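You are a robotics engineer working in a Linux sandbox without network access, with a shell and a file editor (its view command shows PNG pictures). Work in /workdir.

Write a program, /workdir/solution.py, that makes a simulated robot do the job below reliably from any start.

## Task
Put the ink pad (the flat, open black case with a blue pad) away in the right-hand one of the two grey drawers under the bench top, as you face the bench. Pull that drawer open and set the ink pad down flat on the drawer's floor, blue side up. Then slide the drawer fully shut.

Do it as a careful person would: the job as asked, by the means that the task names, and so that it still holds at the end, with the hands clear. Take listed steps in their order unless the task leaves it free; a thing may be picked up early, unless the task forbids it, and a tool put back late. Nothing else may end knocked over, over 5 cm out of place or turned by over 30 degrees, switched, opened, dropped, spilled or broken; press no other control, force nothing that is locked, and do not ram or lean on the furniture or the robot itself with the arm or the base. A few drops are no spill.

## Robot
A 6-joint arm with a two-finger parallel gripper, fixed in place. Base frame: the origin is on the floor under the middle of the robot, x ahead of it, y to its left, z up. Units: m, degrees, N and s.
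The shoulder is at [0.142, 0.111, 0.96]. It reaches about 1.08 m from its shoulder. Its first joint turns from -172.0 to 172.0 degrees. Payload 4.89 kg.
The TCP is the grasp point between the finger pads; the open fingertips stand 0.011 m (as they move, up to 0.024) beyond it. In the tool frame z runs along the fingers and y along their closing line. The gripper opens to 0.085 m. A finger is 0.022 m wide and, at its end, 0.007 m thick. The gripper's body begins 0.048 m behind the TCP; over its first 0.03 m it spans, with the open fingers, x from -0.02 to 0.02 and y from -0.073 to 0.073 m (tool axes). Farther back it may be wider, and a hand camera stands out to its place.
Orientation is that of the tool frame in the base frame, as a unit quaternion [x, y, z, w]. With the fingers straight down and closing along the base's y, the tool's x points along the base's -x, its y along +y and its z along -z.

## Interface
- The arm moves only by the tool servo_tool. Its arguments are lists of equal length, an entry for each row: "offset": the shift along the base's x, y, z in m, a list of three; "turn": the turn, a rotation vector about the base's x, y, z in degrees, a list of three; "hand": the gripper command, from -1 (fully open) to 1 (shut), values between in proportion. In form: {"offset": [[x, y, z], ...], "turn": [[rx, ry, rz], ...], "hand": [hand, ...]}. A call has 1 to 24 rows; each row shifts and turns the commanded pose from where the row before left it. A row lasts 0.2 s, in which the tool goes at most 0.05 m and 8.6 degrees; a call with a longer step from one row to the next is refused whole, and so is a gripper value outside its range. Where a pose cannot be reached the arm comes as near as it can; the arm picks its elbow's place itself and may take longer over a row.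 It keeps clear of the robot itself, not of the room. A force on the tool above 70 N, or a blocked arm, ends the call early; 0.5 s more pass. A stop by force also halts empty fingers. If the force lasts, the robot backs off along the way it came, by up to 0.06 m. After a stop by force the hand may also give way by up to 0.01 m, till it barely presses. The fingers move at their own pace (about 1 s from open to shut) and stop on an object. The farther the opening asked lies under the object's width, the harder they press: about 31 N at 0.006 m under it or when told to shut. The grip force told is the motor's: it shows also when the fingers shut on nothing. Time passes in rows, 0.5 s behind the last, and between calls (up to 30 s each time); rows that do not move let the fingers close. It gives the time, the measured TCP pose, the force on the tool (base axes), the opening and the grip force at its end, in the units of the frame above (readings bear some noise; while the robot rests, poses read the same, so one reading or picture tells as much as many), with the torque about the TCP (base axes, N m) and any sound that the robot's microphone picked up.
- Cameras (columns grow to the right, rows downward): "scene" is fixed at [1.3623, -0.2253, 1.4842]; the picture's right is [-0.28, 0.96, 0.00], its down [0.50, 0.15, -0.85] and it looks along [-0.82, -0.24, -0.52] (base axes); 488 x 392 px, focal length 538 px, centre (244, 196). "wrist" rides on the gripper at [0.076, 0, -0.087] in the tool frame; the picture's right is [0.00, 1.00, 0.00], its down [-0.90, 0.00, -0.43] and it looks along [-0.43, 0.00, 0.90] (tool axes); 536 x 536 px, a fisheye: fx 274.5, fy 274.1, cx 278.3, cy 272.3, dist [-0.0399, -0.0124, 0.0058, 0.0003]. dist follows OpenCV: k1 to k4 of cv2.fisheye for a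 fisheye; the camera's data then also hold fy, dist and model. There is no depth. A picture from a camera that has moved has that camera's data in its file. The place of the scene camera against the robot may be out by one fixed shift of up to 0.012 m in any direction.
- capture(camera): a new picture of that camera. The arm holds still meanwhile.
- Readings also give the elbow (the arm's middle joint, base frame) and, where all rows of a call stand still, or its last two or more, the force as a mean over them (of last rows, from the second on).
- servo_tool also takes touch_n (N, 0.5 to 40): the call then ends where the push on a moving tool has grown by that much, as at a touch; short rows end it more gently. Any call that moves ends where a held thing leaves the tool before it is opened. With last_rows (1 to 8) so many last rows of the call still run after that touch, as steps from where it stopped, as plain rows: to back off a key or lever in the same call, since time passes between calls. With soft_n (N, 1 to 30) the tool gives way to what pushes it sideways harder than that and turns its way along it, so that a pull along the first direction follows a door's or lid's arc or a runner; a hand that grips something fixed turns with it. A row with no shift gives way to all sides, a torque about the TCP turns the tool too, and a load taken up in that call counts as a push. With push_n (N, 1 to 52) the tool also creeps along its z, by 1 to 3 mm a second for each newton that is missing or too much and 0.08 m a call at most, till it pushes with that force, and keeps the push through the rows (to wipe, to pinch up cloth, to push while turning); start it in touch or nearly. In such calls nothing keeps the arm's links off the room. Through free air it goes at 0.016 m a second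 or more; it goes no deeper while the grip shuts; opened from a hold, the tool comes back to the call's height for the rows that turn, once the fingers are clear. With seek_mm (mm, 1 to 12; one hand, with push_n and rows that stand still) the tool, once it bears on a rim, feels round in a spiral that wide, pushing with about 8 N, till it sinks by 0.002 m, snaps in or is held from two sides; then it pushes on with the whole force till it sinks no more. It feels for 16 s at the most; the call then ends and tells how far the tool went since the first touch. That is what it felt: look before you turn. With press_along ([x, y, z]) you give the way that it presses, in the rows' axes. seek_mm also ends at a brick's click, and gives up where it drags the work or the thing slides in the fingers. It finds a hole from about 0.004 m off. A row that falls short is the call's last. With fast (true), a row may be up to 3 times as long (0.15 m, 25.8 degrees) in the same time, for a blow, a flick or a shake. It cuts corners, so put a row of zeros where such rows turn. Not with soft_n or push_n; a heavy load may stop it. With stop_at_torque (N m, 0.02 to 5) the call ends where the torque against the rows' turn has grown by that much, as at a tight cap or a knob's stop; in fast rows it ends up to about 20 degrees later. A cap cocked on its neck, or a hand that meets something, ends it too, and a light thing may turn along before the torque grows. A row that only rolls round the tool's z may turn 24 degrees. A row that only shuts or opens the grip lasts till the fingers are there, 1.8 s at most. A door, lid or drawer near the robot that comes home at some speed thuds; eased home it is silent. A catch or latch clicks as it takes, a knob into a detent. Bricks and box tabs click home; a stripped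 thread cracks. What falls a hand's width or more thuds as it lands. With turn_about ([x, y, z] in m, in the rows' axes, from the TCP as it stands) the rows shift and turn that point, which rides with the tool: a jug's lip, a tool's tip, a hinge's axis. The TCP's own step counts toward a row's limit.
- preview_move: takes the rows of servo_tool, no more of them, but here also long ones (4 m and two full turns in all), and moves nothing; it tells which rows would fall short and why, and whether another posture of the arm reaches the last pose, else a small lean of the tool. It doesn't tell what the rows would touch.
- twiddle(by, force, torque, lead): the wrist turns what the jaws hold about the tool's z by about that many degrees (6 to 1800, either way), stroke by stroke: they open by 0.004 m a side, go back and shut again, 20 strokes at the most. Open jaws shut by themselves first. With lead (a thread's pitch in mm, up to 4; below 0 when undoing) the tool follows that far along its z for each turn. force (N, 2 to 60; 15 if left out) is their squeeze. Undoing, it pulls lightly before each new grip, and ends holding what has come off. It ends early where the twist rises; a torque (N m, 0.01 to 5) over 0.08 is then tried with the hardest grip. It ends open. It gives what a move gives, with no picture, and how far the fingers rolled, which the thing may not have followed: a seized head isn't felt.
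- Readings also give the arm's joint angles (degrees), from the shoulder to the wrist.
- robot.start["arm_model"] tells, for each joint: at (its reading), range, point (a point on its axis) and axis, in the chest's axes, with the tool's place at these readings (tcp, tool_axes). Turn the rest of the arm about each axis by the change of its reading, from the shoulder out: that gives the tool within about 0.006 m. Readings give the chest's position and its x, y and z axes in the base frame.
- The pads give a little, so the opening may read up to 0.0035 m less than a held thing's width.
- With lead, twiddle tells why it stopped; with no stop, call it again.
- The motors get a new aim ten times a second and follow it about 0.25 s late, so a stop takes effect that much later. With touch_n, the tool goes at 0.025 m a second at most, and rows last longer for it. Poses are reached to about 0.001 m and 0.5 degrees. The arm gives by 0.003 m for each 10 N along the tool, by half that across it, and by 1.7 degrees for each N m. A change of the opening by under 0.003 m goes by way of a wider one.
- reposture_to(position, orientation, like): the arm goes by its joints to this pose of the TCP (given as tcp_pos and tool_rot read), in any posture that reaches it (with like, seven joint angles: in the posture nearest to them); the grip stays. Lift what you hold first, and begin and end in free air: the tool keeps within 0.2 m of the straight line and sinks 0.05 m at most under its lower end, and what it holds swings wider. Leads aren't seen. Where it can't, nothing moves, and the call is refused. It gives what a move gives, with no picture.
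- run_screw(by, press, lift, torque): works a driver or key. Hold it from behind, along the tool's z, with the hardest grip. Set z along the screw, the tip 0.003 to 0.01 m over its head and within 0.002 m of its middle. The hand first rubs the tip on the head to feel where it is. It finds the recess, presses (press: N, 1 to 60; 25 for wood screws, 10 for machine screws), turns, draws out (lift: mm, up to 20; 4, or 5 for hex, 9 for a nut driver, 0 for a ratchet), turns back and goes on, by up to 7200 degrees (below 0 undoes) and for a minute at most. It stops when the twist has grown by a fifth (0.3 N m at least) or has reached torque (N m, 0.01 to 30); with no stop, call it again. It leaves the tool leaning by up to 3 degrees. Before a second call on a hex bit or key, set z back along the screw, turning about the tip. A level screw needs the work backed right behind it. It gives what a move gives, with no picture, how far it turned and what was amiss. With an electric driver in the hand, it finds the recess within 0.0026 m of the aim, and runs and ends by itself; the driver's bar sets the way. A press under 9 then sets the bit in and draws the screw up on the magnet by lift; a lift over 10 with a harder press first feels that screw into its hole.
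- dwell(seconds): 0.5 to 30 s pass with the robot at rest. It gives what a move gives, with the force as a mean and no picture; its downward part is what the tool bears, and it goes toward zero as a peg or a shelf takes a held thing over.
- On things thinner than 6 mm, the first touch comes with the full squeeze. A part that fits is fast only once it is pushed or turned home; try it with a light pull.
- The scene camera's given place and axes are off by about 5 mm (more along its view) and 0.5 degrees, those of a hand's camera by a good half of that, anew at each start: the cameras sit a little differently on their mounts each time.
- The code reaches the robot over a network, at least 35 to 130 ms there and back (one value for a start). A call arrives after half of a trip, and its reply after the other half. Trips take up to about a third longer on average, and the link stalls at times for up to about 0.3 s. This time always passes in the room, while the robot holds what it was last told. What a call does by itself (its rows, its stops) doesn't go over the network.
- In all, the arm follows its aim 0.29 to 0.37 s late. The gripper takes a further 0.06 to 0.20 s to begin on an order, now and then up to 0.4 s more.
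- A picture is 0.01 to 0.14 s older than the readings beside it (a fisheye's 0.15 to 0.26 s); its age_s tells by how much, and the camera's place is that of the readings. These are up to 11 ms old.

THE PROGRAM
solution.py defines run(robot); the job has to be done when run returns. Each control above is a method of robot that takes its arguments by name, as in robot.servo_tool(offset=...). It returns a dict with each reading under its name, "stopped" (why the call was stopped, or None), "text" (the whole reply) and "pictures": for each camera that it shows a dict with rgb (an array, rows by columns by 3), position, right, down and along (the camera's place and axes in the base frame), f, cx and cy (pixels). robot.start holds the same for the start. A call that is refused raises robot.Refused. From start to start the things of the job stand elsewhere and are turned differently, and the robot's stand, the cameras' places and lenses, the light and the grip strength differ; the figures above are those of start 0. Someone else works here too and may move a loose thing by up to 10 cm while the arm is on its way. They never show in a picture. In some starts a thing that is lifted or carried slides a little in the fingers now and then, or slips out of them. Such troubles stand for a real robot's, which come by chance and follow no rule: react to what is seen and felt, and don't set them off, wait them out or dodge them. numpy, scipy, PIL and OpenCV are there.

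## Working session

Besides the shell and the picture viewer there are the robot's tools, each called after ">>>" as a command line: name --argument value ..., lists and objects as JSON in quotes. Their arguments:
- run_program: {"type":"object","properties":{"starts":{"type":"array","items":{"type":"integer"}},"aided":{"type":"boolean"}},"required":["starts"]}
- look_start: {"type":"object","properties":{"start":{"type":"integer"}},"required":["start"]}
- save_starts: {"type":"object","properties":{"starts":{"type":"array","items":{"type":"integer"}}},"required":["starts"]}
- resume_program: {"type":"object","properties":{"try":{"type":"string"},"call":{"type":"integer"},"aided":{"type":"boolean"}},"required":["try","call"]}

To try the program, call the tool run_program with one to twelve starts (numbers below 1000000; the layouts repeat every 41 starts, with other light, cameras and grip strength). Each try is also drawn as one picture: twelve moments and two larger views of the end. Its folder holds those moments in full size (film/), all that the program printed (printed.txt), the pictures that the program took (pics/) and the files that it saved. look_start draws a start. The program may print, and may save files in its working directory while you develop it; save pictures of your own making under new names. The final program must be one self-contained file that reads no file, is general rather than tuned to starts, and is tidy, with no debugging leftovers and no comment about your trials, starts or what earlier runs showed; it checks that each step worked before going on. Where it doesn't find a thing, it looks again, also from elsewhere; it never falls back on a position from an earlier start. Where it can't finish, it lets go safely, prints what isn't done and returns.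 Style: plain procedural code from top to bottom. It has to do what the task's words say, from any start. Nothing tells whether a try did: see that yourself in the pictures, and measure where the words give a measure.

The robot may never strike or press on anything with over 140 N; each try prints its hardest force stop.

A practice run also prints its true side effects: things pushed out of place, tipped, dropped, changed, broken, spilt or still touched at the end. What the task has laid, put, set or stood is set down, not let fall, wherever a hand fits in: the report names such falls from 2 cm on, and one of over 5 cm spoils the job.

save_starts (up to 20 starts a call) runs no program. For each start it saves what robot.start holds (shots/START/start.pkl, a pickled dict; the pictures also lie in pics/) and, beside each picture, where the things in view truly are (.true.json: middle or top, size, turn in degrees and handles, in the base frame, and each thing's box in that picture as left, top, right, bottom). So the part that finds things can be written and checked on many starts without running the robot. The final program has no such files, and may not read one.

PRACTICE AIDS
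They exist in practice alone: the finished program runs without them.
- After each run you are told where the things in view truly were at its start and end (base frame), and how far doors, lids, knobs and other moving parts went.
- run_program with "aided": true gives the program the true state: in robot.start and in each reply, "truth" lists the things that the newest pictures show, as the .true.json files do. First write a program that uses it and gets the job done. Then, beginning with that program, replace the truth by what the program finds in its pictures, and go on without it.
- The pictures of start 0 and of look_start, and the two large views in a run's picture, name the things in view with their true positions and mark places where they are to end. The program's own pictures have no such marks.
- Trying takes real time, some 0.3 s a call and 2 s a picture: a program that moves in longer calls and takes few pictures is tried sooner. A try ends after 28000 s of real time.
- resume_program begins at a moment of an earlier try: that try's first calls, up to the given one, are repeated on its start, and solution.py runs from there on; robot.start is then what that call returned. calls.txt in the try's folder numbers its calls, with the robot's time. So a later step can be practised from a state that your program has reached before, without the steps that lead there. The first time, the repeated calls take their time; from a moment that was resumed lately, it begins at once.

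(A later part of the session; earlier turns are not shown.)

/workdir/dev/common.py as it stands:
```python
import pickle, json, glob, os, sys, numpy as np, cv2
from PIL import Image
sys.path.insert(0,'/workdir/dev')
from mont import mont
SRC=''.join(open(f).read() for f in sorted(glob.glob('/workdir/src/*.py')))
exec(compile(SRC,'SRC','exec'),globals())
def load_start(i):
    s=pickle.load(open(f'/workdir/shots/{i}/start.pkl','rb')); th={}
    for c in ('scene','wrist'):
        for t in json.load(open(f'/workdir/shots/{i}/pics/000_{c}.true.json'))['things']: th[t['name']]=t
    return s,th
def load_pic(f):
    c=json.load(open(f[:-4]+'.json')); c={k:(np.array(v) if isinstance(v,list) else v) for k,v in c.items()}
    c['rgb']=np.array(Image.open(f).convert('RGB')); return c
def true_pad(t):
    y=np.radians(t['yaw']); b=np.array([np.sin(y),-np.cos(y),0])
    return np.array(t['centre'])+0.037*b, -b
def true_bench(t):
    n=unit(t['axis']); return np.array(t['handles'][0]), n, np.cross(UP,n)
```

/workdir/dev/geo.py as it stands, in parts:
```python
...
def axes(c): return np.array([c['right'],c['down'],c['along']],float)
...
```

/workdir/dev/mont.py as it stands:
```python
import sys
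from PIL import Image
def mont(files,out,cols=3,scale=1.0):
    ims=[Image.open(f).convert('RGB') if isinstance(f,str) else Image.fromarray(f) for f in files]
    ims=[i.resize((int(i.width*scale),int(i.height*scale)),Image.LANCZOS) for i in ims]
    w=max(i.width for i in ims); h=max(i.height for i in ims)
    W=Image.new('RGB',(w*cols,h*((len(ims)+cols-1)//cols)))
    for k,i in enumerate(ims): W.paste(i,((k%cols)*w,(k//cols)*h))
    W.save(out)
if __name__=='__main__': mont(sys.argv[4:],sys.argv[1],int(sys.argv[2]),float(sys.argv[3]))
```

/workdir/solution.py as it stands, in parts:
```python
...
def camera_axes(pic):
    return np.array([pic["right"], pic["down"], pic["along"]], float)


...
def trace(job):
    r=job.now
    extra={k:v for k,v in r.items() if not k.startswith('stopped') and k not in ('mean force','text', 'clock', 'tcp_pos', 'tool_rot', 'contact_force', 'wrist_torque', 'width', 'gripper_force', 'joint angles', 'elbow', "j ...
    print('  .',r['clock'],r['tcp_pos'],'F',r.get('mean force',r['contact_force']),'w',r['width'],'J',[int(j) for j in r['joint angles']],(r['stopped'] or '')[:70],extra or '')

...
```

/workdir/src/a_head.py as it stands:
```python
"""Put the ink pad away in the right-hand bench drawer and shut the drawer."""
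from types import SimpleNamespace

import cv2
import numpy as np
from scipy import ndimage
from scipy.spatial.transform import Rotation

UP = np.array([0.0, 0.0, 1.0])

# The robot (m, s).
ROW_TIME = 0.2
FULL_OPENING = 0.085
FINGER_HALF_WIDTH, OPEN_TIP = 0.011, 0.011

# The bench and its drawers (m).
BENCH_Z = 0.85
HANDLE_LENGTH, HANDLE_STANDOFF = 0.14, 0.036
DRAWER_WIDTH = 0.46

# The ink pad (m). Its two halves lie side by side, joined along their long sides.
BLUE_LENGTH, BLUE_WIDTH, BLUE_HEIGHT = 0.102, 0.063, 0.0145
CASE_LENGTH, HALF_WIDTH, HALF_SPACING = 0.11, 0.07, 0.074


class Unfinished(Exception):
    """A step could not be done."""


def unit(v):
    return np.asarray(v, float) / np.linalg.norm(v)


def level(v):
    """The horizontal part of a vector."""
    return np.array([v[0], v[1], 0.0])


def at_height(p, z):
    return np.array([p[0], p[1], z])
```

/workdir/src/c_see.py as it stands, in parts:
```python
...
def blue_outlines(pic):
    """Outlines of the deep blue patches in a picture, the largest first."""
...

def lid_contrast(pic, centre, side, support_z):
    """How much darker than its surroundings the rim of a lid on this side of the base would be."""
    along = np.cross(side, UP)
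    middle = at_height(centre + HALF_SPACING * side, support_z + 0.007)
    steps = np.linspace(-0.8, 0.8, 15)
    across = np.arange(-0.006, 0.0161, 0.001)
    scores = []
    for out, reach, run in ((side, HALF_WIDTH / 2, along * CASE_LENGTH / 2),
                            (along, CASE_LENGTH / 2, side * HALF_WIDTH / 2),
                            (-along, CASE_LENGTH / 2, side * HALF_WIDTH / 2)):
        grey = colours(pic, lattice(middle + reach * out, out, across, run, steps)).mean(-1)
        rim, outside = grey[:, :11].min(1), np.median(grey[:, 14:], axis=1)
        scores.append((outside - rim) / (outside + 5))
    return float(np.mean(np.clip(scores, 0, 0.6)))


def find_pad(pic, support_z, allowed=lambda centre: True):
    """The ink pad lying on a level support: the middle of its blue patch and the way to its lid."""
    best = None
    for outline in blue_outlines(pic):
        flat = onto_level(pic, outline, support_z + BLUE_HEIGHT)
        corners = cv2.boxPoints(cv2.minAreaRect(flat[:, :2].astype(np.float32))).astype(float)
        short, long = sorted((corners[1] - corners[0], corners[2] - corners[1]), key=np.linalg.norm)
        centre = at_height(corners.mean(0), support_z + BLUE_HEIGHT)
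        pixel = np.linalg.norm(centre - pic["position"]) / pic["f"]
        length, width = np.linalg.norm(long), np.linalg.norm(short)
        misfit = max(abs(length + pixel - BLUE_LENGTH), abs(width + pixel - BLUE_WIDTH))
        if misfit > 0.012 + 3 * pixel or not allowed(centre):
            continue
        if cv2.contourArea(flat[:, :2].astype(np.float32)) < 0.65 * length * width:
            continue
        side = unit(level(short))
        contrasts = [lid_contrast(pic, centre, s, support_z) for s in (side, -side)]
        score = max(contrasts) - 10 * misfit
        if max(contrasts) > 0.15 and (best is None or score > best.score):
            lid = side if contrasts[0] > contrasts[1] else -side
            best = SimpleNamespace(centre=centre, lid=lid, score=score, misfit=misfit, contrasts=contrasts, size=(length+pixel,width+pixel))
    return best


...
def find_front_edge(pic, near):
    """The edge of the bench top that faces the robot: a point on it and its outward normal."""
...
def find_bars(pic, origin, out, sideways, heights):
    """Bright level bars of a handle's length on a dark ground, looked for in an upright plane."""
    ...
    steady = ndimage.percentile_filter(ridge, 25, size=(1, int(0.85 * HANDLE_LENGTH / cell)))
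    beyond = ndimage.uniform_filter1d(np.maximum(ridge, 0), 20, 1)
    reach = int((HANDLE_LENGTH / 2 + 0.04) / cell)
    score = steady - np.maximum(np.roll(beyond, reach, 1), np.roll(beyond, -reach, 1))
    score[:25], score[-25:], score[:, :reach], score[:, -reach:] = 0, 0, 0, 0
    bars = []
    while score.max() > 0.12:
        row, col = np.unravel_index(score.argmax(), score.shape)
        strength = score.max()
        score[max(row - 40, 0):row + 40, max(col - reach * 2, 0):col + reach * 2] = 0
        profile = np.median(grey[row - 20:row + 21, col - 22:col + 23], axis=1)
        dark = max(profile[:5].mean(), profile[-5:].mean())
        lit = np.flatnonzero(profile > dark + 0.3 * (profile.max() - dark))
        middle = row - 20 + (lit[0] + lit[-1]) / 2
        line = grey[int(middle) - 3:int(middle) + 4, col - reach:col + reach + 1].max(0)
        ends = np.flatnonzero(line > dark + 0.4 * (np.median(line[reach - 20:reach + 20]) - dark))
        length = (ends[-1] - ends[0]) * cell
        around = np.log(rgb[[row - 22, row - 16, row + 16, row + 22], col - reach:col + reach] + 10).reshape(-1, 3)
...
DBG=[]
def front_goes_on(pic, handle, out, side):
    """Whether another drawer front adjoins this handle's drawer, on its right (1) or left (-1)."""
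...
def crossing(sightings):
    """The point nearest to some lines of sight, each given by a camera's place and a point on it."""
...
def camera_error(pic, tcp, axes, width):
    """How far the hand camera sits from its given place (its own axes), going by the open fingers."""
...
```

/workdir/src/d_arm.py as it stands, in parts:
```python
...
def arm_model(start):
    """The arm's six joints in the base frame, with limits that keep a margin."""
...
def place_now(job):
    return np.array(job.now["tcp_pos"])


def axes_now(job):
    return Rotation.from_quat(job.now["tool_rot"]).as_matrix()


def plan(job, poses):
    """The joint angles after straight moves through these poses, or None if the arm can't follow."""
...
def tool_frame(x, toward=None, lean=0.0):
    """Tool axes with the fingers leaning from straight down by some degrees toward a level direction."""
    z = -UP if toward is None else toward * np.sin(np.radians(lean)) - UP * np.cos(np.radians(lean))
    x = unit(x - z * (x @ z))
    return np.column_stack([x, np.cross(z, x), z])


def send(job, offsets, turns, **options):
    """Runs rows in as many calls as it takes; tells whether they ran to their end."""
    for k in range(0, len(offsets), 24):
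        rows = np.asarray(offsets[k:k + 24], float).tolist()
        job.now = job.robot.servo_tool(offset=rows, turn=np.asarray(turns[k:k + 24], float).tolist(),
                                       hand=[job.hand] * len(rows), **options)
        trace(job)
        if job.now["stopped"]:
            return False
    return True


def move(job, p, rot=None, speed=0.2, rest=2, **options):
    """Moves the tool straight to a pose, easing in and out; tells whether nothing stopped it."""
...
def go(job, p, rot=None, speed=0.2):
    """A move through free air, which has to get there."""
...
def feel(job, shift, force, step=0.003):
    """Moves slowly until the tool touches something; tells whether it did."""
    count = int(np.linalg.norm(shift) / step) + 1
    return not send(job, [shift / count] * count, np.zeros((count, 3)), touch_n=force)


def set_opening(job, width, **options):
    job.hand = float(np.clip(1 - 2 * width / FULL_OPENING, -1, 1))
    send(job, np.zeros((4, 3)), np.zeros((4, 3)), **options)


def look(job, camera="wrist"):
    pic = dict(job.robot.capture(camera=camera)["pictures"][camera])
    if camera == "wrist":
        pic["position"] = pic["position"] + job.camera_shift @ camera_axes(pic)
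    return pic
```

View /workdir/dev/v.png

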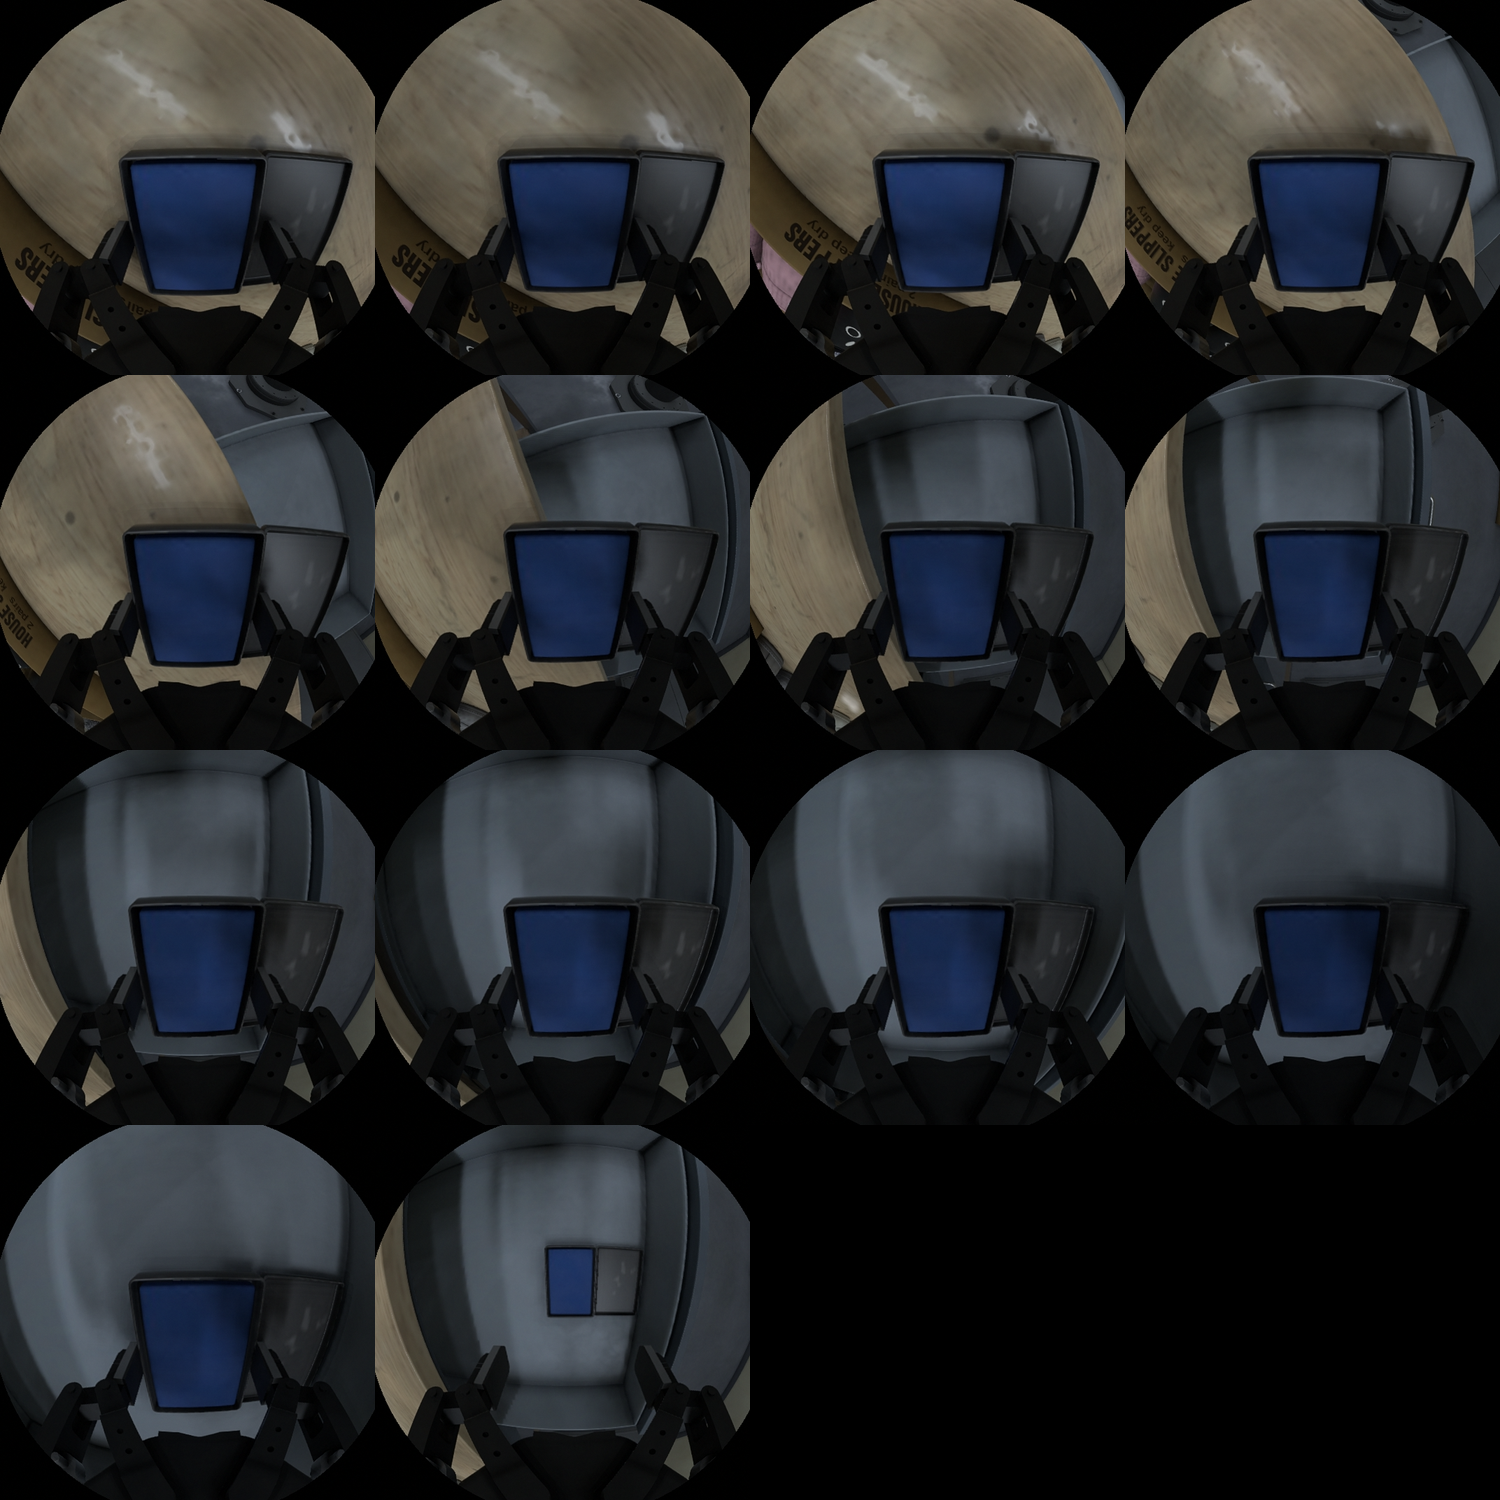

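```bash
cd /workdir; cat > dev/t4.py <<'E'
from common import *
s,th=load_start(0); arm=arm_model(s)
print(np.round(arm.points,3),np.round(arm.axes,2),arm.low,arm.high,arm.at,arm.tcp)
for i in range(41):
    s,th=load_start(i); arm=arm_model(s); foot=level(arm.points[0])
    if 'right bench drawer' not in th: print(i,'no drawer'); continue
    h,n,rt=true_bench(th['right bench drawer']); c,lid=true_pad(th['ink pad'])
    print(i,'h',h[:2],'n',n[:2].round(2),'foot n/rt %.2f %.2f'%((foot-h)@n,(foot-h)@rt),'blue n/rt %.3f %.3f'%((c-h)@n,(c-h)@rt),'r %.3f'%np.linalg.norm(level(c)-foot),'lid.out %.2f'%(lid@unit(level(c)-foot)),'lid.n %.2f'%(lid@n))
for f in sorted(glob.glob('/workdir/runs/008_start8/pics/*wrist.png')):
    pic=load_pic(f); o=blue_outlines(pic)[0].astype(np.float32); m=cv2.moments(o)
    print(f[-14:],int(m['m00']),round(m['m10']/m['m00'],1),round(m['m01']/m['m00'],1))
p=find_pad(pic,0.653); print(p)
E
cd dev; python3 t4.py
```

```text
[[ 0.06   0.     0.96 ]
 [ 0.142  0.111  0.96 ]
 [ 0.056  0.012  1.385]
 [ 0.369 -0.221  1.344]
 [ 0.445 -0.119  1.344]
 [ 0.525 -0.179  1.244]] [[ 0.   0.   1. ]
 [ 0.6  0.8  0. ]
 [ 0.6  0.8  0. ]
 [-0.6 -0.8  0. ]
 [-0.8  0.6 -0. ]
 [ 0.  -0.  -1. ]] [-166.  -91.   14.  -62. -166. -171.] [166. 108. 160. 269. 166. 171.] [-36.59  -1.34  97.33  96.02  90.02 -36.58] [ 0.52522852 -0.17881008  1.1021    ]
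0 h [ 0.611 -0.673] n [0. 1.] foot n/rt 0.67 0.55 blue n/rt -0.164 0.085 r 0.957 lid.out -0.94 lid.n 0.99
1 h [ 0.662 -0.623] n [0. 1.] foot n/rt 0.62 0.60 blue n/rt -0.185 0.149 r 0.927 lid.out -0.86 lid.n 1.00
2 h [ 0.661 -0.623] n [0. 1.] foot n/rt 0.62 0.60 blue n/rt -0.083 0.075 r 0.881 lid.out 0.96 lid.n -0.60
3 h [0.908 0.027] n [-0.71  0.71] foot n/rt 0.58 0.62 blue n/rt -0.138 0.119 r 0.875 lid.out -0.29 lid.n -0.31
4 h [ 0.612 -0.623] n [0. 1.] foot n/rt 0.62 0.55 blue n/rt -0.156 0.099 r 0.901 lid.out -0.93 lid.n 0.99
5 h [ 0.944 -0.008] n [-0.71  0.71] foot n/rt 0.63 0.62 blue n/rt -0.083 0.064 r 0.905 lid.out 0.84 lid.n -1.00
6 h [ 0.662 -0.623] n [0. 1.] foot n/rt 0.62 0.60 blue n/rt -0.124 0.053 r 0.927 lid.out 0.91 lid.n -0.98
7 h [ 0.908 -0.043] n [-0.71  0.71] foot n/rt 0.63 0.57 blue n/rt -0.077 0.012 r 0.900 lid.out -0.35 lid.n -0.31
8 h [ 0.838 -0.043] n [-0.71  0.71] foot n/rt 0.58 0.52 blue n/rt -0.146 0.182 r 0.801 lid.out -0.28 lid.n 0.66
9 h [ 0.612 -0.623] n [0. 1.] foot n/rt 0.62 0.55 blue n/rt -0.082 0.153 r 0.810 lid.out 0.88 lid.n -1.00
10 h [ 0.612 -0.623] n [0. 1.] foot n/rt 0.62 0.55 blue n/rt -0.155 0.048 r 0.927 lid.out -0.81 lid.n 0.36
11 h [ 0.562 -0.623] n [0. 1.] foot n/rt 0.62 0.50 blue n/rt -0.120 0.194 r 0.804 lid.out 0.75 lid.n -0.44
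12 h [ 0.802 -0.008] n [-0.71  0.71] foot n/rt 0.53 0.52 blue n/rt -0.178 0.169 r 0.790 lid.out -0.56 lid.n 0.87
13 h [ 0.562 -0.573] n [0. 1.] foot n/rt 0.57 0.50 blue n/rt -0.098 0.058 r 0.805 lid.out -0.90 lid.n 0.52
14 h [ 0.611 -0.673] n [0. 1.] foot n/rt 0.67 0.55 blue n/rt -0.134 0.171 r 0.892 lid.out 0.93 lid.n -1.00
15 h [ 0.612 -0.623] n [0. 1.] foot n/rt 0.62 0.55 blue n/rt -0.149 0.081 r 0.904 lid.out 0.64 lid.n -0.95
16 h [ 0.562 -0.623] n [0. 1.] foot n/rt 0.62 0.50 blue n/rt -0.156 0.020 r 0.916 lid.out 0.92 lid.n -0.99
17 h [ 0.611 -0.673] n [0. 1.] foot n/rt 0.67 0.55 blue n/rt -0.162 0.134 r 0.933 lid.out -0.57 lid.n 0.14
18 h [ 0.612 -0.673] n [0. 1.] foot n/rt 0.67 0.55 blue n/rt -0.165 0.115 r 0.945 lid.out 0.52 lid.n -0.07
19 h [ 0.611 -0.623] n [0. 1.] foot n/rt 0.62 0.55 blue n/rt -0.097 0.025 r 0.891 lid.out 1.00 lid.n -0.82
20 h [ 0.562 -0.623] n [0. 1.] foot n/rt 0.62 0.50 blue n/rt -0.157 0.106 r 0.875 lid.out 0.82 lid.n -0.47
21 h [ 0.662 -0.623] n [0. 1.] foot n/rt 0.62 0.60 blue n/rt -0.123 0.160 r 0.867 lid.out 0.98 lid.n -0.74
22 h [ 0.662 -0.623] n [0. 1.] foot n/rt 0.62 0.60 blue n/rt -0.186 0.132 r 0.936 lid.out -0.40 lid.n 0.81
23 h [ 0.908 -0.043] n [-0.71  0.71] foot n/rt 0.63 0.57 blue n/rt -0.131 0.080 r 0.904 lid.out 0.20 lid.n -0.69
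24 h [ 0.562 -0.573] n [0. 1.] foot n/rt 0.57 0.50 blue n/rt -0.182 0.126 r 0.844 lid.out 0.51 lid.n -0.07
25 h [ 0.662 -0.623] n [0. 1.] foot n/rt 0.62 0.60 blue n/rt -0.175 0.096 r 0.945 lid.out -0.15 lid.n -0.41
26 h [ 0.612 -0.573] n [0. 1.] foot n/rt 0.57 0.55 blue n/rt -0.086 0.073 r 0.815 lid.out 0.83 lid.n -0.34
27 h [ 0.944 -0.008] n [-0.71  0.71] foot n/rt 0.63 0.62 blue n/rt -0.180 0.029 r 1.003 lid.out -0.57 lid.n -0.02
28 h [0.908 0.027] n [-0.71  0.71] foot n/rt 0.58 0.62 blue n/rt -0.148 0.121 r 0.882 lid.out 0.53 lid.n -0.91
29 h [ 0.612 -0.573] n [0. 1.] foot n/rt 0.57 0.55 blue n/rt -0.121 0.046 r 0.858 lid.out -0.87 lid.n 0.99
30 h [ 0.908 -0.043] n [-0.71  0.71] foot n/rt 0.63 0.57 blue n/rt -0.184 0.036 r 0.973 lid.out 0.47 lid.n 0.09
31 h [ 0.612 -0.623] n [0. 1.] foot n/rt 0.62 0.55 blue n/rt -0.173 0.094 r 0.918 lid.out 0.83 lid.n -0.44
32 h [ 0.561 -0.623] n [0. 1.] foot n/rt 0.62 0.50 blue n/rt -0.171 0.164 r 0.862 lid.out 0.24 lid.n -0.60
33 h [ 0.423 -0.589] n [-1.  0.] foot n/rt 0.36 -0.59 blue n/rt -0.123 -0.001 r 0.763 lid.out 1.00 lid.n -0.57
34 h [ 0.873 -0.22 ] n [-0.71  0.71] foot n/rt 0.73 0.42 blue n/rt -0.044 0.069 r 0.850 lid.out 0.74 lid.n -0.95
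35 h [ 0.611 -0.623] n [0. 1.] foot n/rt 0.62 0.55 blue n/rt -0.104 0.163 r 0.823 lid.out 0.34 lid.n -0.74
36 h [ 0.873 -0.008] n [-0.71  0.71] foot n/rt 0.58 0.57 blue n/rt -0.142 0.086 r 0.869 lid.out 0.63 lid.n -0.96
37 h [ 0.661 -0.673] n [0. 1.] foot n/rt 0.67 0.60 blue n/rt -0.111 0.163 r 0.898 lid.out 0.53 lid.n -0.87
38 h [ 0.802 -0.079] n [-0.71  0.71] foot n/rt 0.58 0.47 blue n/rt -0.162 0.137 r 0.813 lid.out 0.52 lid.n -0.12
39 h [ 0.612 -0.623] n [0. 1.] foot n/rt 0.62 0.55 blue n/rt -0.153 0.124 r 0.886 lid.out -0.91 lid.n 0.60
40 h [ 0.662 -0.673] n [0. 1.] foot n/rt 0.67 0.60 blue n/rt -0.141 0.141 r 0.935 lid.out 0.83 lid.n -1.00
/067_wrist.png 28510 275.7 314.8
/070_wrist.png 27154 277.0 312.3
/073_wrist.png 27116 277.5 311.8
/075_wrist.png 27101 277.6 311.9
/077_wrist.png 27014 277.5 312.2
/080_wrist.png 25324 280.7 307.3
/082_wrist.png 25307 280.6 307.3
/084_wrist.png 25329 280.5 307.5
/086_wrist.png 25333 280.5 307.5
/089_wrist.png 25371 280.6 307.3
/091_wrist.png 25367 280.6 307.4
/093_wrist.png 25278 280.5 307.3
/095_wrist.png 25479 280.8 307.1
/099_wrist.png 5903 279.0 222.5
namespace(centre=array([0.74817818, 0.04675927, 0.6675    ]), lid=array([-0.70710494,  0.70710862, -0.        ]), score=np.float64(0.5680954466623315), misfit=np.float64(0.002724176542339238), contrasts=[0.004457173403352499, 0.5953372120857239], size=(np.float64(0.10391135497744487), np.float64(0.06572417654233924)))
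```

```bash
cd /workdir; python3 - <<'E'
import re
s=open('src/c_see.py').read()
s=s.replace("best = SimpleNamespace(centre=centre, lid=lid, score=score, misfit=misfit, contrasts=contrasts, size=(length+pixel,width+pixel))","best = SimpleNamespace(centre=centre, lid=lid, support=support_z, score=score)")
s=s.replace("        strength = score.max()\n","")
s=re.sub(r" *DBG\.append.*\n","",s).replace("DBG=[]\n","\n")
s=s.replace('''def lid_contrast(''','''def blue_area(pic):
    """The size of the largest blue patch, in pixels."""
    return max((cv2.contourArea(c.astype(np.float32)) for c in blue_outlines(pic)), default=0.0)


def lid_contrast(''')
open('src/c_see.py','w').write(s)
s=open('src/d_arm.py').read().replace("        trace(job)\n","")
open('src/d_arm.py','w').write(s)
s=open('src/a_head.py').read()
a=s.index("# The robot (m, s)."); b=s.index("class Unfinished")
s=s[:a]+'''# The robot (m, s). HAND_OUTLINE bounds the knuckles, the camera and the plug, in tool axes.
ROW_TIME = 0.2
FULL_OPENING = 0.085
FINGER_HALF_WIDTH, FINGER_THICKNESS, OPEN_TIP, SHUT_TIP = 0.011, 0.007, 0.011, 0.024
HAND_OUTLINE = np.array([[x, s * y, z] for s in (1, -1) for x, y, z in (
    (0.02, 0.073, -0.048), (-0.02, 0.073, -0.048), (0.1, 0.025, -0.075), (-0.06, 0.03, -0.06))])

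# The bench and its drawers (m). FREE_DEPTH is the clear strip of the top along its front edge.
BENCH_Z, FREE_DEPTH = 0.85, 0.27
HANDLE_LENGTH, HANDLE_STANDOFF, HANDLE_TO_EDGE = 0.14, 0.036, 0.012
HANDLE_TO_INSIDE, HANDLE_TO_FLOOR = 0.062, 0.077
DRAWER_WIDTH, INSIDE_WIDTH, PULL = 0.46, 0.44, 0.32

# The ink pad (m). Its two halves lie side by side, joined along their long sides.
BLUE_LENGTH, BLUE_WIDTH, BLUE_HEIGHT = 0.102, 0.063, 0.0145
CASE_LENGTH, HALF_WIDTH, HALF_SPACING = 0.11, 0.07, 0.074
LID_FLOOR, HINGE_BULGE = 0.004, 0.006


'''+s[b:]
s=s.replace('''    return np.array([p[0], p[1], z])
''','''    return np.array([p[0], p[1], z])


def about_z(degrees):
    return Rotation.from_euler("z", degrees, degrees=True).as_matrix()
''')
open('src/a_head.py','w').write(s)
E
cat > src/e_main.py <<'E'


# ---------------------------------------------------------------- the drawer

def outward(job, p):
    """The level direction from the arm's foot to a point."""
    return unit(level(p - job.arm.points[0]))


def overviews(job):
    """Pictures of the room: from the fixed camera, then also from the hand turned to several sides."""
    yield look(job, "scene")
    for angle in (-30, -70, -110, -50, 0, 40, 80):
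        way = about_z(angle) @ [1, 0, 0]
        go(job, at_height(job.arm.points[0] + 0.6 * way, BENCH_Z + 0.3), tool_frame(-way, way, 15))
        yield look(job, "scene")
        yield look(job)


def find_bench(job):
    """The ink pad's rough place, and the point and outward normal of the bench edge before it."""
    for pic in overviews(job):
        pad = find_pad(pic, BENCH_Z)
        edge = pad and find_front_edge(pic, pad.centre)
        if edge:
            return (pad.centre, *edge)
    raise Unfinished("the ink pad wasn't seen on the bench")


def high_view(job, front, out):
    """A picture down onto the drawer fronts; the fingers in it show how the camera really sits."""
    go(job, at_height(front + 0.2 * out, BENCH_Z + 0.15), tool_frame(out, -out, 22))
    pic = look(job)
    if not job.calibrated:
        error = camera_error(pic, place_now(job), axes_now(job), job.now["width"])
        if error is not None:
            job.camera_shift, job.calibrated = error, True
            pic["position"] = pic["position"] + error @ camera_axes(pic)
    return pic


def find_handle(job, front, out, is_wanted):
    """The middle of a handle near a point of the fronts, from a high and a low view."""
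    right = np.cross(UP, out)
    for aside, back in ((0, 0), (-0.15, 0.03), (0.15, -0.03), (-0.3, 0), (0.3, 0)):
        spot = at_height(front + aside * right + back * out, BENCH_Z)
        if plan(job, [(at_height(spot + 0.2 * out, BENCH_Z + 0.15), tool_frame(out, -out, 22))]) is None:
            continue
        high = high_view(job, spot, out)
        for bar in find_bars(high, spot + 0.02 * out, out, (-0.9, 0.7), (-0.27, -0.02)):
            pose = at_height(bar + 0.2 * out, BENCH_Z - 0.03), tool_frame(out, -out, 50)
            if not is_wanted(high, bar) or plan(job, [pose]) is None:
                continue
            go(job, *pose)
            low = look(job)
            for again in find_bars(low, bar, out, (-0.25, 0.25), (-0.1, 0.1)):
                handle = crossing([(high["position"], bar), (low["position"], again)])
                apart = np.linalg.norm(np.cross(handle - again, unit(again - low["position"])))
                if apart < 0.008 and abs((handle - bar) @ out) < 0.09:
                    return handle
    raise Unfinished("the drawer's handle wasn't seen")


def choose_handle_hold(job, handle, out):
    """Tool axes that hold the bar between an upper and a lower finger for the whole pull."""
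    right = np.cross(UP, out)
    for lean in (70, 60, 50):
        for x in (right, -right):
            rot = tool_frame(x, -out, lean)
            ready = handle - 0.09 * rot[:, 2]
            if plan(job, [(p, rot) for p in (ready, handle, ready + PULL * out)]) is not None:
                return rot
    raise Unfinished("the arm can't reach the drawer's handle")


def grip_handle(job, handle, rot):
    """Tells whether the fingers came to hold the bar; if not they are drawn back."""
    ready = handle - 0.07 * rot[:, 2]
    set_opening(job, 0.045)
    go(job, ready, rot)
    if move(job, handle - 0.008 * rot[:, 2], rot, speed=0.03, touch_n=8):
        set_opening(job, 0, soft_n=8)
        if holds_handle(job):
            return True
    release_handle(job)
    return False


def holds_handle(job):
    return 0.006 < job.now["width"] < 0.016


def release_handle(job):
    set_opening(job, 0.045)
    go(job, place_now(job) - 0.06 * axes_now(job)[:, 2], speed=0.1)
    set_opening(job, FULL_OPENING)


def open_drawer(job, edge, out):
    """Finds the right-hand drawer and pulls it out."""
    def right_hand(pic, bar):
        return front_goes_on(pic, bar, out, -1) and not front_goes_on(pic, bar, out, 1)

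    for _ in range(3):
        handle = find_handle(job, edge, out, right_hand)
        rot = choose_handle_hold(job, handle, out)
        if grip_handle(job, handle, rot):
            break
    else:
        raise Unfinished("the fingers didn't get hold of the drawer's handle")
    home = place_now(job)
    drawer = SimpleNamespace(handle=handle, out=out, right=np.cross(UP, out), rot=rot, home=home,
                             floor=handle[2] - HANDLE_TO_FLOOR, travel=0.0)
    for _ in range(3):
        move(job, place_now(job) + (PULL - drawer.travel) * out, speed=0.1, soft_n=8)
        if holds_handle(job):
            drawer.travel = (place_now(job) - home) @ out
            if drawer.travel > PULL - 0.03:
                drawer.out = unit(level(place_now(job) - home))
                drawer.right = np.cross(UP, drawer.out)
                release_handle(job)
                return drawer
        else:
            release_handle(job)
            regrip_handle(job, drawer)
    raise Unfinished("the drawer didn't come out far enough")


def regrip_handle(job, drawer):
    """Looks how far out the drawer stands, and takes its handle."""
    def in_line(_, bar):
        return abs((bar - drawer.handle) @ drawer.right) < 0.1

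    for share in (1, 0.5, 0):
        try:
            handle = find_handle(job, drawer.handle + share * drawer.travel * drawer.out, drawer.out, in_line)
        except Unfinished:
            continue
        drawer.travel = (handle - drawer.handle) @ drawer.out
        if grip_handle(job, drawer.handle + drawer.travel * drawer.out, drawer.rot):
            return
    raise Unfinished("the fingers didn't get hold of the drawer's handle again")


def shut_drawer(job, drawer):
    """Slides the drawer in by its handle and eases it home against its stop."""
    handle = drawer.handle + drawer.travel * drawer.out
    go(job, at_height(handle - 0.07 * drawer.rot[:, 2], BENCH_Z + 0.07), drawer.rot)
    if not grip_handle(job, handle, drawer.rot):
        regrip_handle(job, drawer)
    for _ in range(3):
        left = (place_now(job) - drawer.home) @ drawer.out
        move(job, place_now(job) - max(left - 0.02, 0) * drawer.out, speed=0.1, soft_n=8)
        met = feel(job, -0.035 * drawer.out, 12, step=0.002)
        drawer.travel = (place_now(job) - drawer.home) @ drawer.out
        held = holds_handle(job)
        release_handle(job)
        if met and held and drawer.travel < 0.004:
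            go(job, place_now(job) + 0.08 * drawer.out + 0.05 * UP)
            return
        regrip_handle(job, drawer)
    raise Unfinished("the drawer didn't go fully in")


# ---------------------------------------------------------------- the ink pad

def depth(drawer, points):
    """How far points lie behind the bench's front edge."""
    return (drawer.handle - points) @ drawer.out - HANDLE_TO_EDGE


def over_opening(drawer, points, margin=0.0):
    """Whether all points lie over the part of the drawer's floor that is drawn out."""
    length = drawer.travel + HANDLE_TO_EDGE - HANDLE_TO_INSIDE
    return bool(np.all(abs(depth(drawer, points) + length / 2) < length / 2 - margin)
                and np.all(abs((points - drawer.handle) @ drawer.right) < INSIDE_WIDTH / 2 - margin))


def opening_middle(drawer):
    return at_height(drawer.handle + (drawer.travel - HANDLE_TO_EDGE - HANDLE_TO_INSIDE) / 2 * drawer.out, drawer.floor)


def case_middle(pad):
    return pad.centre + HALF_SPACING / 2 * pad.lid


def see_pad(job, drawer, camera="wrist"):
    """The ink pad in a new picture, flat and blue side up on the bench or in the drawer, or None."""
    pic = look(job, camera)
    found = (find_pad(pic, BENCH_Z, lambda p: -0.04 < depth(drawer, p) < 0.45),
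             find_pad(pic, drawer.floor, lambda p: over_opening(drawer, p, -0.02)))
    return max(filter(None, found), key=lambda pad: pad.score, default=None)


def rise(job, height=BENCH_Z + 0.08):
    if place_now(job)[2] < height - 0.005:
        back = 0.01 * outward(job, place_now(job)) * (place_now(job)[2] > BENCH_Z)
        go(job, at_height(place_now(job) - back, height))


def look_at(job, drawer, spot):
    """Looks for the ink pad from over a spot."""
    way = outward(job, spot)
    reach = min((spot - job.arm.points[0]) @ way - 0.1, 0.86)
    rise(job)
    go(job, at_height(job.arm.points[0] + reach * way, BENCH_Z + 0.15), tool_frame(-way, way, 10))
    return see_pad(job, drawer)


def search_pad(job, drawer, guess):
    """Looks for the ink pad where it should be, then in the drawer and along the bench."""
    bench = [drawer.handle - 0.14 * drawer.out + s * drawer.right for s in (0.1, 0.35, -0.15)]
    for spot in [guess, opening_middle(drawer)] + bench:
        pad = look_at(job, drawer, spot)
        if pad is None:
            afar = see_pad(job, drawer, "scene")
            pad = afar and look_at(job, drawer, afar.centre)
        if pad:
            return pad
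    raise Unfinished("the ink pad wasn't seen lying blue side up on the bench or in the drawer")


def hand_fits(drawer, p, rot, support):
    """Whether the hand at this pose keeps off what stands round the support."""
    points = p + HAND_OUTLINE @ rot.T
    if support < BENCH_Z:
        return over_opening(drawer, points, 0.008)
    return depth(drawer, points).max() < FREE_DEPTH and points[:, 2].min() > support + 0.02


def way_down(p, rot):
    """The poses on the way to a pose from above the bench: high, hovering and there."""
    hover = p + 0.045 * UP
    return [(at_height(hover, max(hover[2], BENCH_Z + 0.08)), rot), (hover, rot), (p, rot)]


def grip_place(pad, rot):
    """The TCP with the open fingers astride the base, one of them just touching the lid's floor."""
    tip = OPEN_TIP * abs(rot[2, 2]) + FINGER_HALF_WIDTH * abs(rot[2, 0])
    return at_height(pad.centre + HINGE_BULGE / 2 * pad.lid, pad.support + LID_FLOOR + tip)


def choose_grip(job, drawer, pad, most_lean):
    """The most upright tool axes that can grip the base across its width, or None."""
    along = np.cross(pad.lid, UP)
    along *= np.sign(along @ outward(job, pad.centre))
    for lean in range(0, most_lean + 1, 4):
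        for x in (-along, along):
            rot = tool_frame(x, along, lean)
            p = grip_place(pad, rot)
            if hand_fits(drawer, p, rot, pad.support) and plan(job, way_down(p, rot)) is not None:
                return rot
    return None


def hover(job, drawer, pad, p, rot):
    """Brings the open hand over a pose and gives the pad as seen from there, unless it has been moved."""
    for pose in way_down(p, rot)[:2]:
        if np.linalg.norm(pose[0] - place_now(job)) > 0.01:
            go(job, *pose)
    seen = see_pad(job, drawer)
    if seen and np.linalg.norm(seen.centre - pad.centre) < 0.015 and seen.lid @ pad.lid > 0.99:
        return seen
    return None


def draw_shift(job, drawer, pad):
    """A shift of the pad toward the bench edge and along it, to where an upright hand can grip it."""
    ahead = min(depth(drawer, case_middle(pad)) - 0.075, depth(drawer, pad.centre + HALF_SPACING * pad.lid) - 0.05)
    nearer = drawer.right * np.sign((job.arm.points[0] - pad.centre) @ drawer.right)
    for aside in np.arange(0, 0.3, 0.025):
        shift = max(ahead, 0) * drawer.out + aside * nearer
        with_margin = pad.centre + shift + 0.02 * outward(job, pad.centre + shift)
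        if choose_grip(job, drawer, SimpleNamespace(centre=with_margin, lid=pad.lid, support=pad.support), 0) is not None:
            break
    return shift


def choose_fingertip(job, drawer, pad, shift):
    """A pose with the shut fingertips on the lid's floor, from which the arm can make the shift."""
    way = outward(job, pad.centre)
    along = np.cross(pad.lid, UP)
    lid = pad.centre + HALF_SPACING * pad.lid
    near_part = lid - 0.015 * pad.lid * (way @ pad.lid) - 0.035 * along * (way @ along)
    tips = np.array([[a * FINGER_HALF_WIDTH, b * FINGER_THICKNESS, SHUT_TIP] for a in (1, -1) for b in (1, -1)])
    for lean in range(0, 51, 5):
        for spin in (0, 155, -155):
            rot = tool_frame(-way, way, lean) @ about_z(spin)
            corners = tips @ rot.T
            p = at_height(near_part - corners.mean(0), pad.support + LID_FLOOR - corners[:, 2].min())
            poses = way_down(p + 0.005 * way, rot) + [(p + shift, rot)]
            if hand_fits(drawer, p, rot, pad.support) and plan(job, poses) is not None:
                return p, rot
    raise Unfinished("the ink pad lies out of the arm's reach")


def draw_nearer(job, drawer, pad):
    """Slides the pad over the bench with the shut fingertips in its lid; gives its likely new place."""
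    shift = draw_shift(job, drawer, pad)
    p, rot = choose_fingertip(job, drawer, pad, shift)
    seen = hover(job, drawer, pad, p, rot)
    if seen is None:
        return pad.centre
    p = p + seen.centre - pad.centre
    set_opening(job, 0)
    go(job, p + 0.02 * UP, rot)
    touched = feel(job, -0.028 * UP, 3)
    on_lid = touched and abs(place_now(job)[2] - p[2]) < 0.006
    if on_lid:
        move(job, place_now(job) + shift, speed=0.05, rest=0, push_n=4, press_along=[0, 0, -1])
    go(job, place_now(job) + 0.04 * UP, speed=0.1)
    set_opening(job, FULL_OPENING)
    return pad.centre + shift * on_lid


def grip_pad(job, drawer, pad, rot):
    """Grips the base across its width; gives the pad as it lay, or None with the hand open above it."""
    seen = hover(job, drawer, pad, grip_place(pad, rot), rot)
    if seen is None:
        return None
    rot = about_z(np.degrees(np.cross(pad.lid, seen.lid)[2])) @ rot
    p = grip_place(seen, rot)
    for _ in range(3):
        go(job, p + 0.02 * UP, rot, speed=0.1)
        if np.linalg.norm(level(place_now(job) - p)) < 0.0012:
            break
    if feel(job, -0.03 * UP, 2) and abs(place_now(job)[2] - p[2]) < 0.006:
        move(job, place_now(job) + 0.002 * UP, rest=0)
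        set_opening(job, 0)
        if holds_pad(job):
            return seen
        set_opening(job, FULL_OPENING)
    go(job, place_now(job) + 0.04 * UP, speed=0.1)
    return None


def holds_pad(job):
    return job.hand > 0 and abs(job.now["width"] - HALF_WIDTH) < 0.011


def choose_route(job, drawer, pad):
    """Poses that take the held pad low along the bench and then, squared up, over the drawer."""
    start, rot = place_now(job), axes_now(job)
    lifted = start + 0.018 * UP
    aside = np.clip((case_middle(pad) - drawer.handle) @ drawer.right, 0, 0.07)
    middle = at_height(opening_middle(drawer) + aside * drawer.right, lifted[2])
    for lid in sorted((drawer.out, -drawer.out), key=lambda way: -way @ pad.lid):
        angle = np.degrees(np.arctan2(np.cross(pad.lid, lid)[2], pad.lid @ lid))
        end = (middle - 0.017 * lid, about_z(angle) @ rot)
        down = (at_height(end[0], drawer.floor + start[2] - pad.support), end[1])
        if pad.support < BENCH_Z and plan(job, [(lifted, rot), end, down]) is not None:
            return [(lifted, rot), end], down
        for inset in np.arange(0.07, -0.1, -0.02):
            gate = middle + (depth(drawer, middle) - inset) * drawer.out - (HALF_SPACING - HINGE_BULGE) / 2 * lid
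            count = int(max(np.linalg.norm(gate - lifted) / 0.12, abs(angle) / 50)) + 1
            poses = [(lifted + s * (gate - lifted), about_z(s * angle) @ rot) for s in np.arange(count + 1) / count]
            if plan(job, poses + [end, down]) is not None:
                return poses + [end], down
    raise Unfinished("no way was found to carry the ink pad to the drawer")


def set_down(job, height):
    """Lowers the held pad until it rests, and lets go; tells whether it was held till then."""
    met = feel(job, (height - 0.012 - place_now(job)[2]) * UP, 3, step=0.004)
    held = met and holds_pad(job)
    if held and place_now(job)[2] > height + 0.02:
        raise Unfinished("the ink pad met something on its way down")
    set_opening(job, FULL_OPENING)
    go(job, place_now(job) + 0.04 * UP, speed=0.1)
    return held


def carry_pad(job, drawer, pad):
    """Takes the held pad into the drawer, or back onto the bench if it slides; tells if it was set down inside."""
    poses, down = choose_route(job, drawer, pad)
    resting_z = place_now(job)[2]
    to_middle = (case_middle(pad) - place_now(job)) @ axes_now(job)
    area = None
    refuge = poses[0]
    for p, rot in poses[:-1]:
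        arrived = move(job, p, rot, speed=0.15, rest=0)
        if not holds_pad(job):
            set_opening(job, FULL_OPENING)
            return False
        if not arrived:
            raise Unfinished("the ink pad met something on its way")
        shown = blue_area(look(job))
        area = area or shown
        if depth(drawer, p + rot @ to_middle) > 0.055:
            refuge = (p, rot)
        if pad.support == BENCH_Z and (abs(shown - area) > 0.03 * area or job.now["width"] < HALF_WIDTH + 0.0035):
            if refuge[0] is not p:
                move(job, *refuge, speed=0.15, rest=0)
            set_down(job, resting_z)
            return False
    low = at_height(down[0], min(down[0][2] + 0.025, poses[-1][0][2]))
    arrived = move(job, *poses[-1], rest=0) and move(job, low, down[1], rest=0)
    if not holds_pad(job):
        set_opening(job, FULL_OPENING)
        return False
    if not arrived:
        raise Unfinished("the ink pad met something on its way")
    return set_down(job, down[0][2])


def stow_pad(job, drawer, guess):
    """Brings the ink pad onto the drawer's floor and sees that it lies there."""
    laid, draws = False, 0
    for _ in range(14):
        pad = search_pad(job, drawer, guess)
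        inside = pad.support < BENCH_Z
        if inside and laid:
            return
        guess, laid = pad.centre, False
        rot = choose_grip(job, drawer, pad, 8 if draws < 2 else 24)
        if rot is None and inside:
            return
        if rot is None:
            guess = draw_nearer(job, drawer, pad)
            draws += 1
            continue
        pad = grip_pad(job, drawer, pad, rot)
        if pad:
            laid = carry_pad(job, drawer, pad)
            guess = place_now(job)
    raise Unfinished("the ink pad couldn't be gripped and carried")


# ---------------------------------------------------------------- the job

def let_go(job):
    """Lowers what the hand holds onto what lies below it, opens the hand and draws it back."""
    if holds_pad(job):
        feel(job, -0.25 * UP, 3, step=0.005)
    set_opening(job, job.now["width"] + 0.035)
    feel(job, -0.08 * axes_now(job)[:, 2], 15, step=0.005)


def run(robot):
    job = SimpleNamespace(robot=robot, arm=arm_model(robot.start), now=robot.start, hand=-1.0,
                          camera_shift=np.zeros(3), calibrated=False)
    undone = ["open the drawer", "set the ink pad down in it", "shut the drawer"]
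    try:
        pad_place, edge, out = find_bench(job)
        drawer = open_drawer(job, edge, out)
        undone.pop(0)
        stow_pad(job, drawer, pad_place)
        undone.pop(0)
        shut_drawer(job, drawer)
        print("Done: the ink pad lies in the right-hand drawer, and the drawer is shut.")
    except (Unfinished, robot.Refused) as trouble:
        let_go(job)
        print(f"Not done: {', '.join(undone)} ({trouble}).")
E
cat > dev/trace.py <<'E'


import sys as _sys, pickle as _pickle, time as _time
_LOG=[None]
def _log(*a):
    if _LOG[0] is None: _LOG[0]=open('trace.txt','w')
    print(*a,file=_LOG[0],flush=True)
def _callers():
    f=_sys._getframe(2); names=[]
    while f and len(names)<3:
        n=f.f_code.co_name
        if n not in ('send','move','look','w','<lambda>'): names.append(n)
        f=f.f_back
    return '<'.join(names[:2])
class _Proxy:
    def __init__(s,r): s.r=r; s.start=r.start; s.Refused=r.Refused; s.k=0
    def servo_tool(s,**kw):
        r=s.r.servo_tool(**kw); s.k+=1
        extra={k:v for k,v in r.items() if not k.startswith('stopped') and k not in ('mean force','text', 'clock', 'tcp_pos', 'tool_rot', 'contact_force', 'wrist_torque', 'width', 'gripper_force', 'joint angles', 'elbow', "joints allow a turn about the tool's z of", 'chest position', 'chest axes', 'truth', 'pictures')}
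        _log(s.k,_callers(),'t',r['clock'],r['tcp_pos'],'F',np.round(r.get('mean force',r['contact_force']),1).tolist(),'w',r['width'],'J',[int(j) for i,j in enumerate(r['joint angles']) if i!=2],(r['stopped'] or '')[:60],str(extra)[:200] if extra else '')
        return r
    def capture(s,**kw):
        r=s.r.capture(**kw); s.k+=1
        t={x['name']:x for x in r.get('truth',[])}.get('ink pad')
        tp=''
        if t:
            y=np.radians(t['yaw']); b=np.array([np.sin(y),-np.cos(y),0]); tp=f"TRUE blue {np.round(np.array(t['centre'])+0.037*b,4)} lid {np.round(-b[:2],2)} tilt {t['tilt']}"
        _log(s.k,_callers(),'PIC',kw['camera'],tp)
        return r
def _wrap(name):
    f=globals()[name]
    def w(*a,**k):
        t=_time.process_time(); r=f(*a,**k)
        with np.printoptions(precision=4,suppress=True): _log('   =',name,' '.join(str(r).split())[:230] if name!='choose_route' else len(r[0]),'(%.2fs)'%(_time.process_time()-t))
        return r
    globals()[name]=w
for _n in ('find_bench','camera_error','find_handle','see_pad','blue_area','draw_shift','choose_fingertip','choose_route','carry_pad'): _wrap(_n)
_run=run
def run(robot): _run(_Proxy(robot))
E
cat > dev/b.sh <<'E'
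#!/bin/bash
cd /workdir; cat src/*.py dev/trace.py "$@" > solution.py; python3 -c "import ast;ast.parse(open('solution.py').read())"
E
chmod +x dev/b.sh; dev/b.sh; python3 -m pyflakes solution.py 2>&1 | head
```

```text
python3.13: No module named pyflakes
```

>>> run_program --starts '[0]' --aided true

```text
start 0: the program ran to its end; ended at 123 s after 59 calls; force stops 0; side effects: none; picture: runs/011_start0/film.png
truly, at the start (base frame, m): right bench drawer middle [0.611, -0.873, 0.691], slid to 0.0 (shut 0.0, open 0.38); ink pad middle [0.52, -0.8, 0.858], turned 9.0 degrees
truly, at the end (base frame, m): right bench drawer middle [0.611, -0.873, 0.691], slid to 0.0 (shut 0.0, open 0.38)
truly, parts that move: right bench drawer slides from 0 (shut) to 380 (open) mm: 0 at the start, 0 to 319.4 on the way, 0 at the end
Done: the ink pad lies in the right-hand drawer, and the drawer is shut.
```

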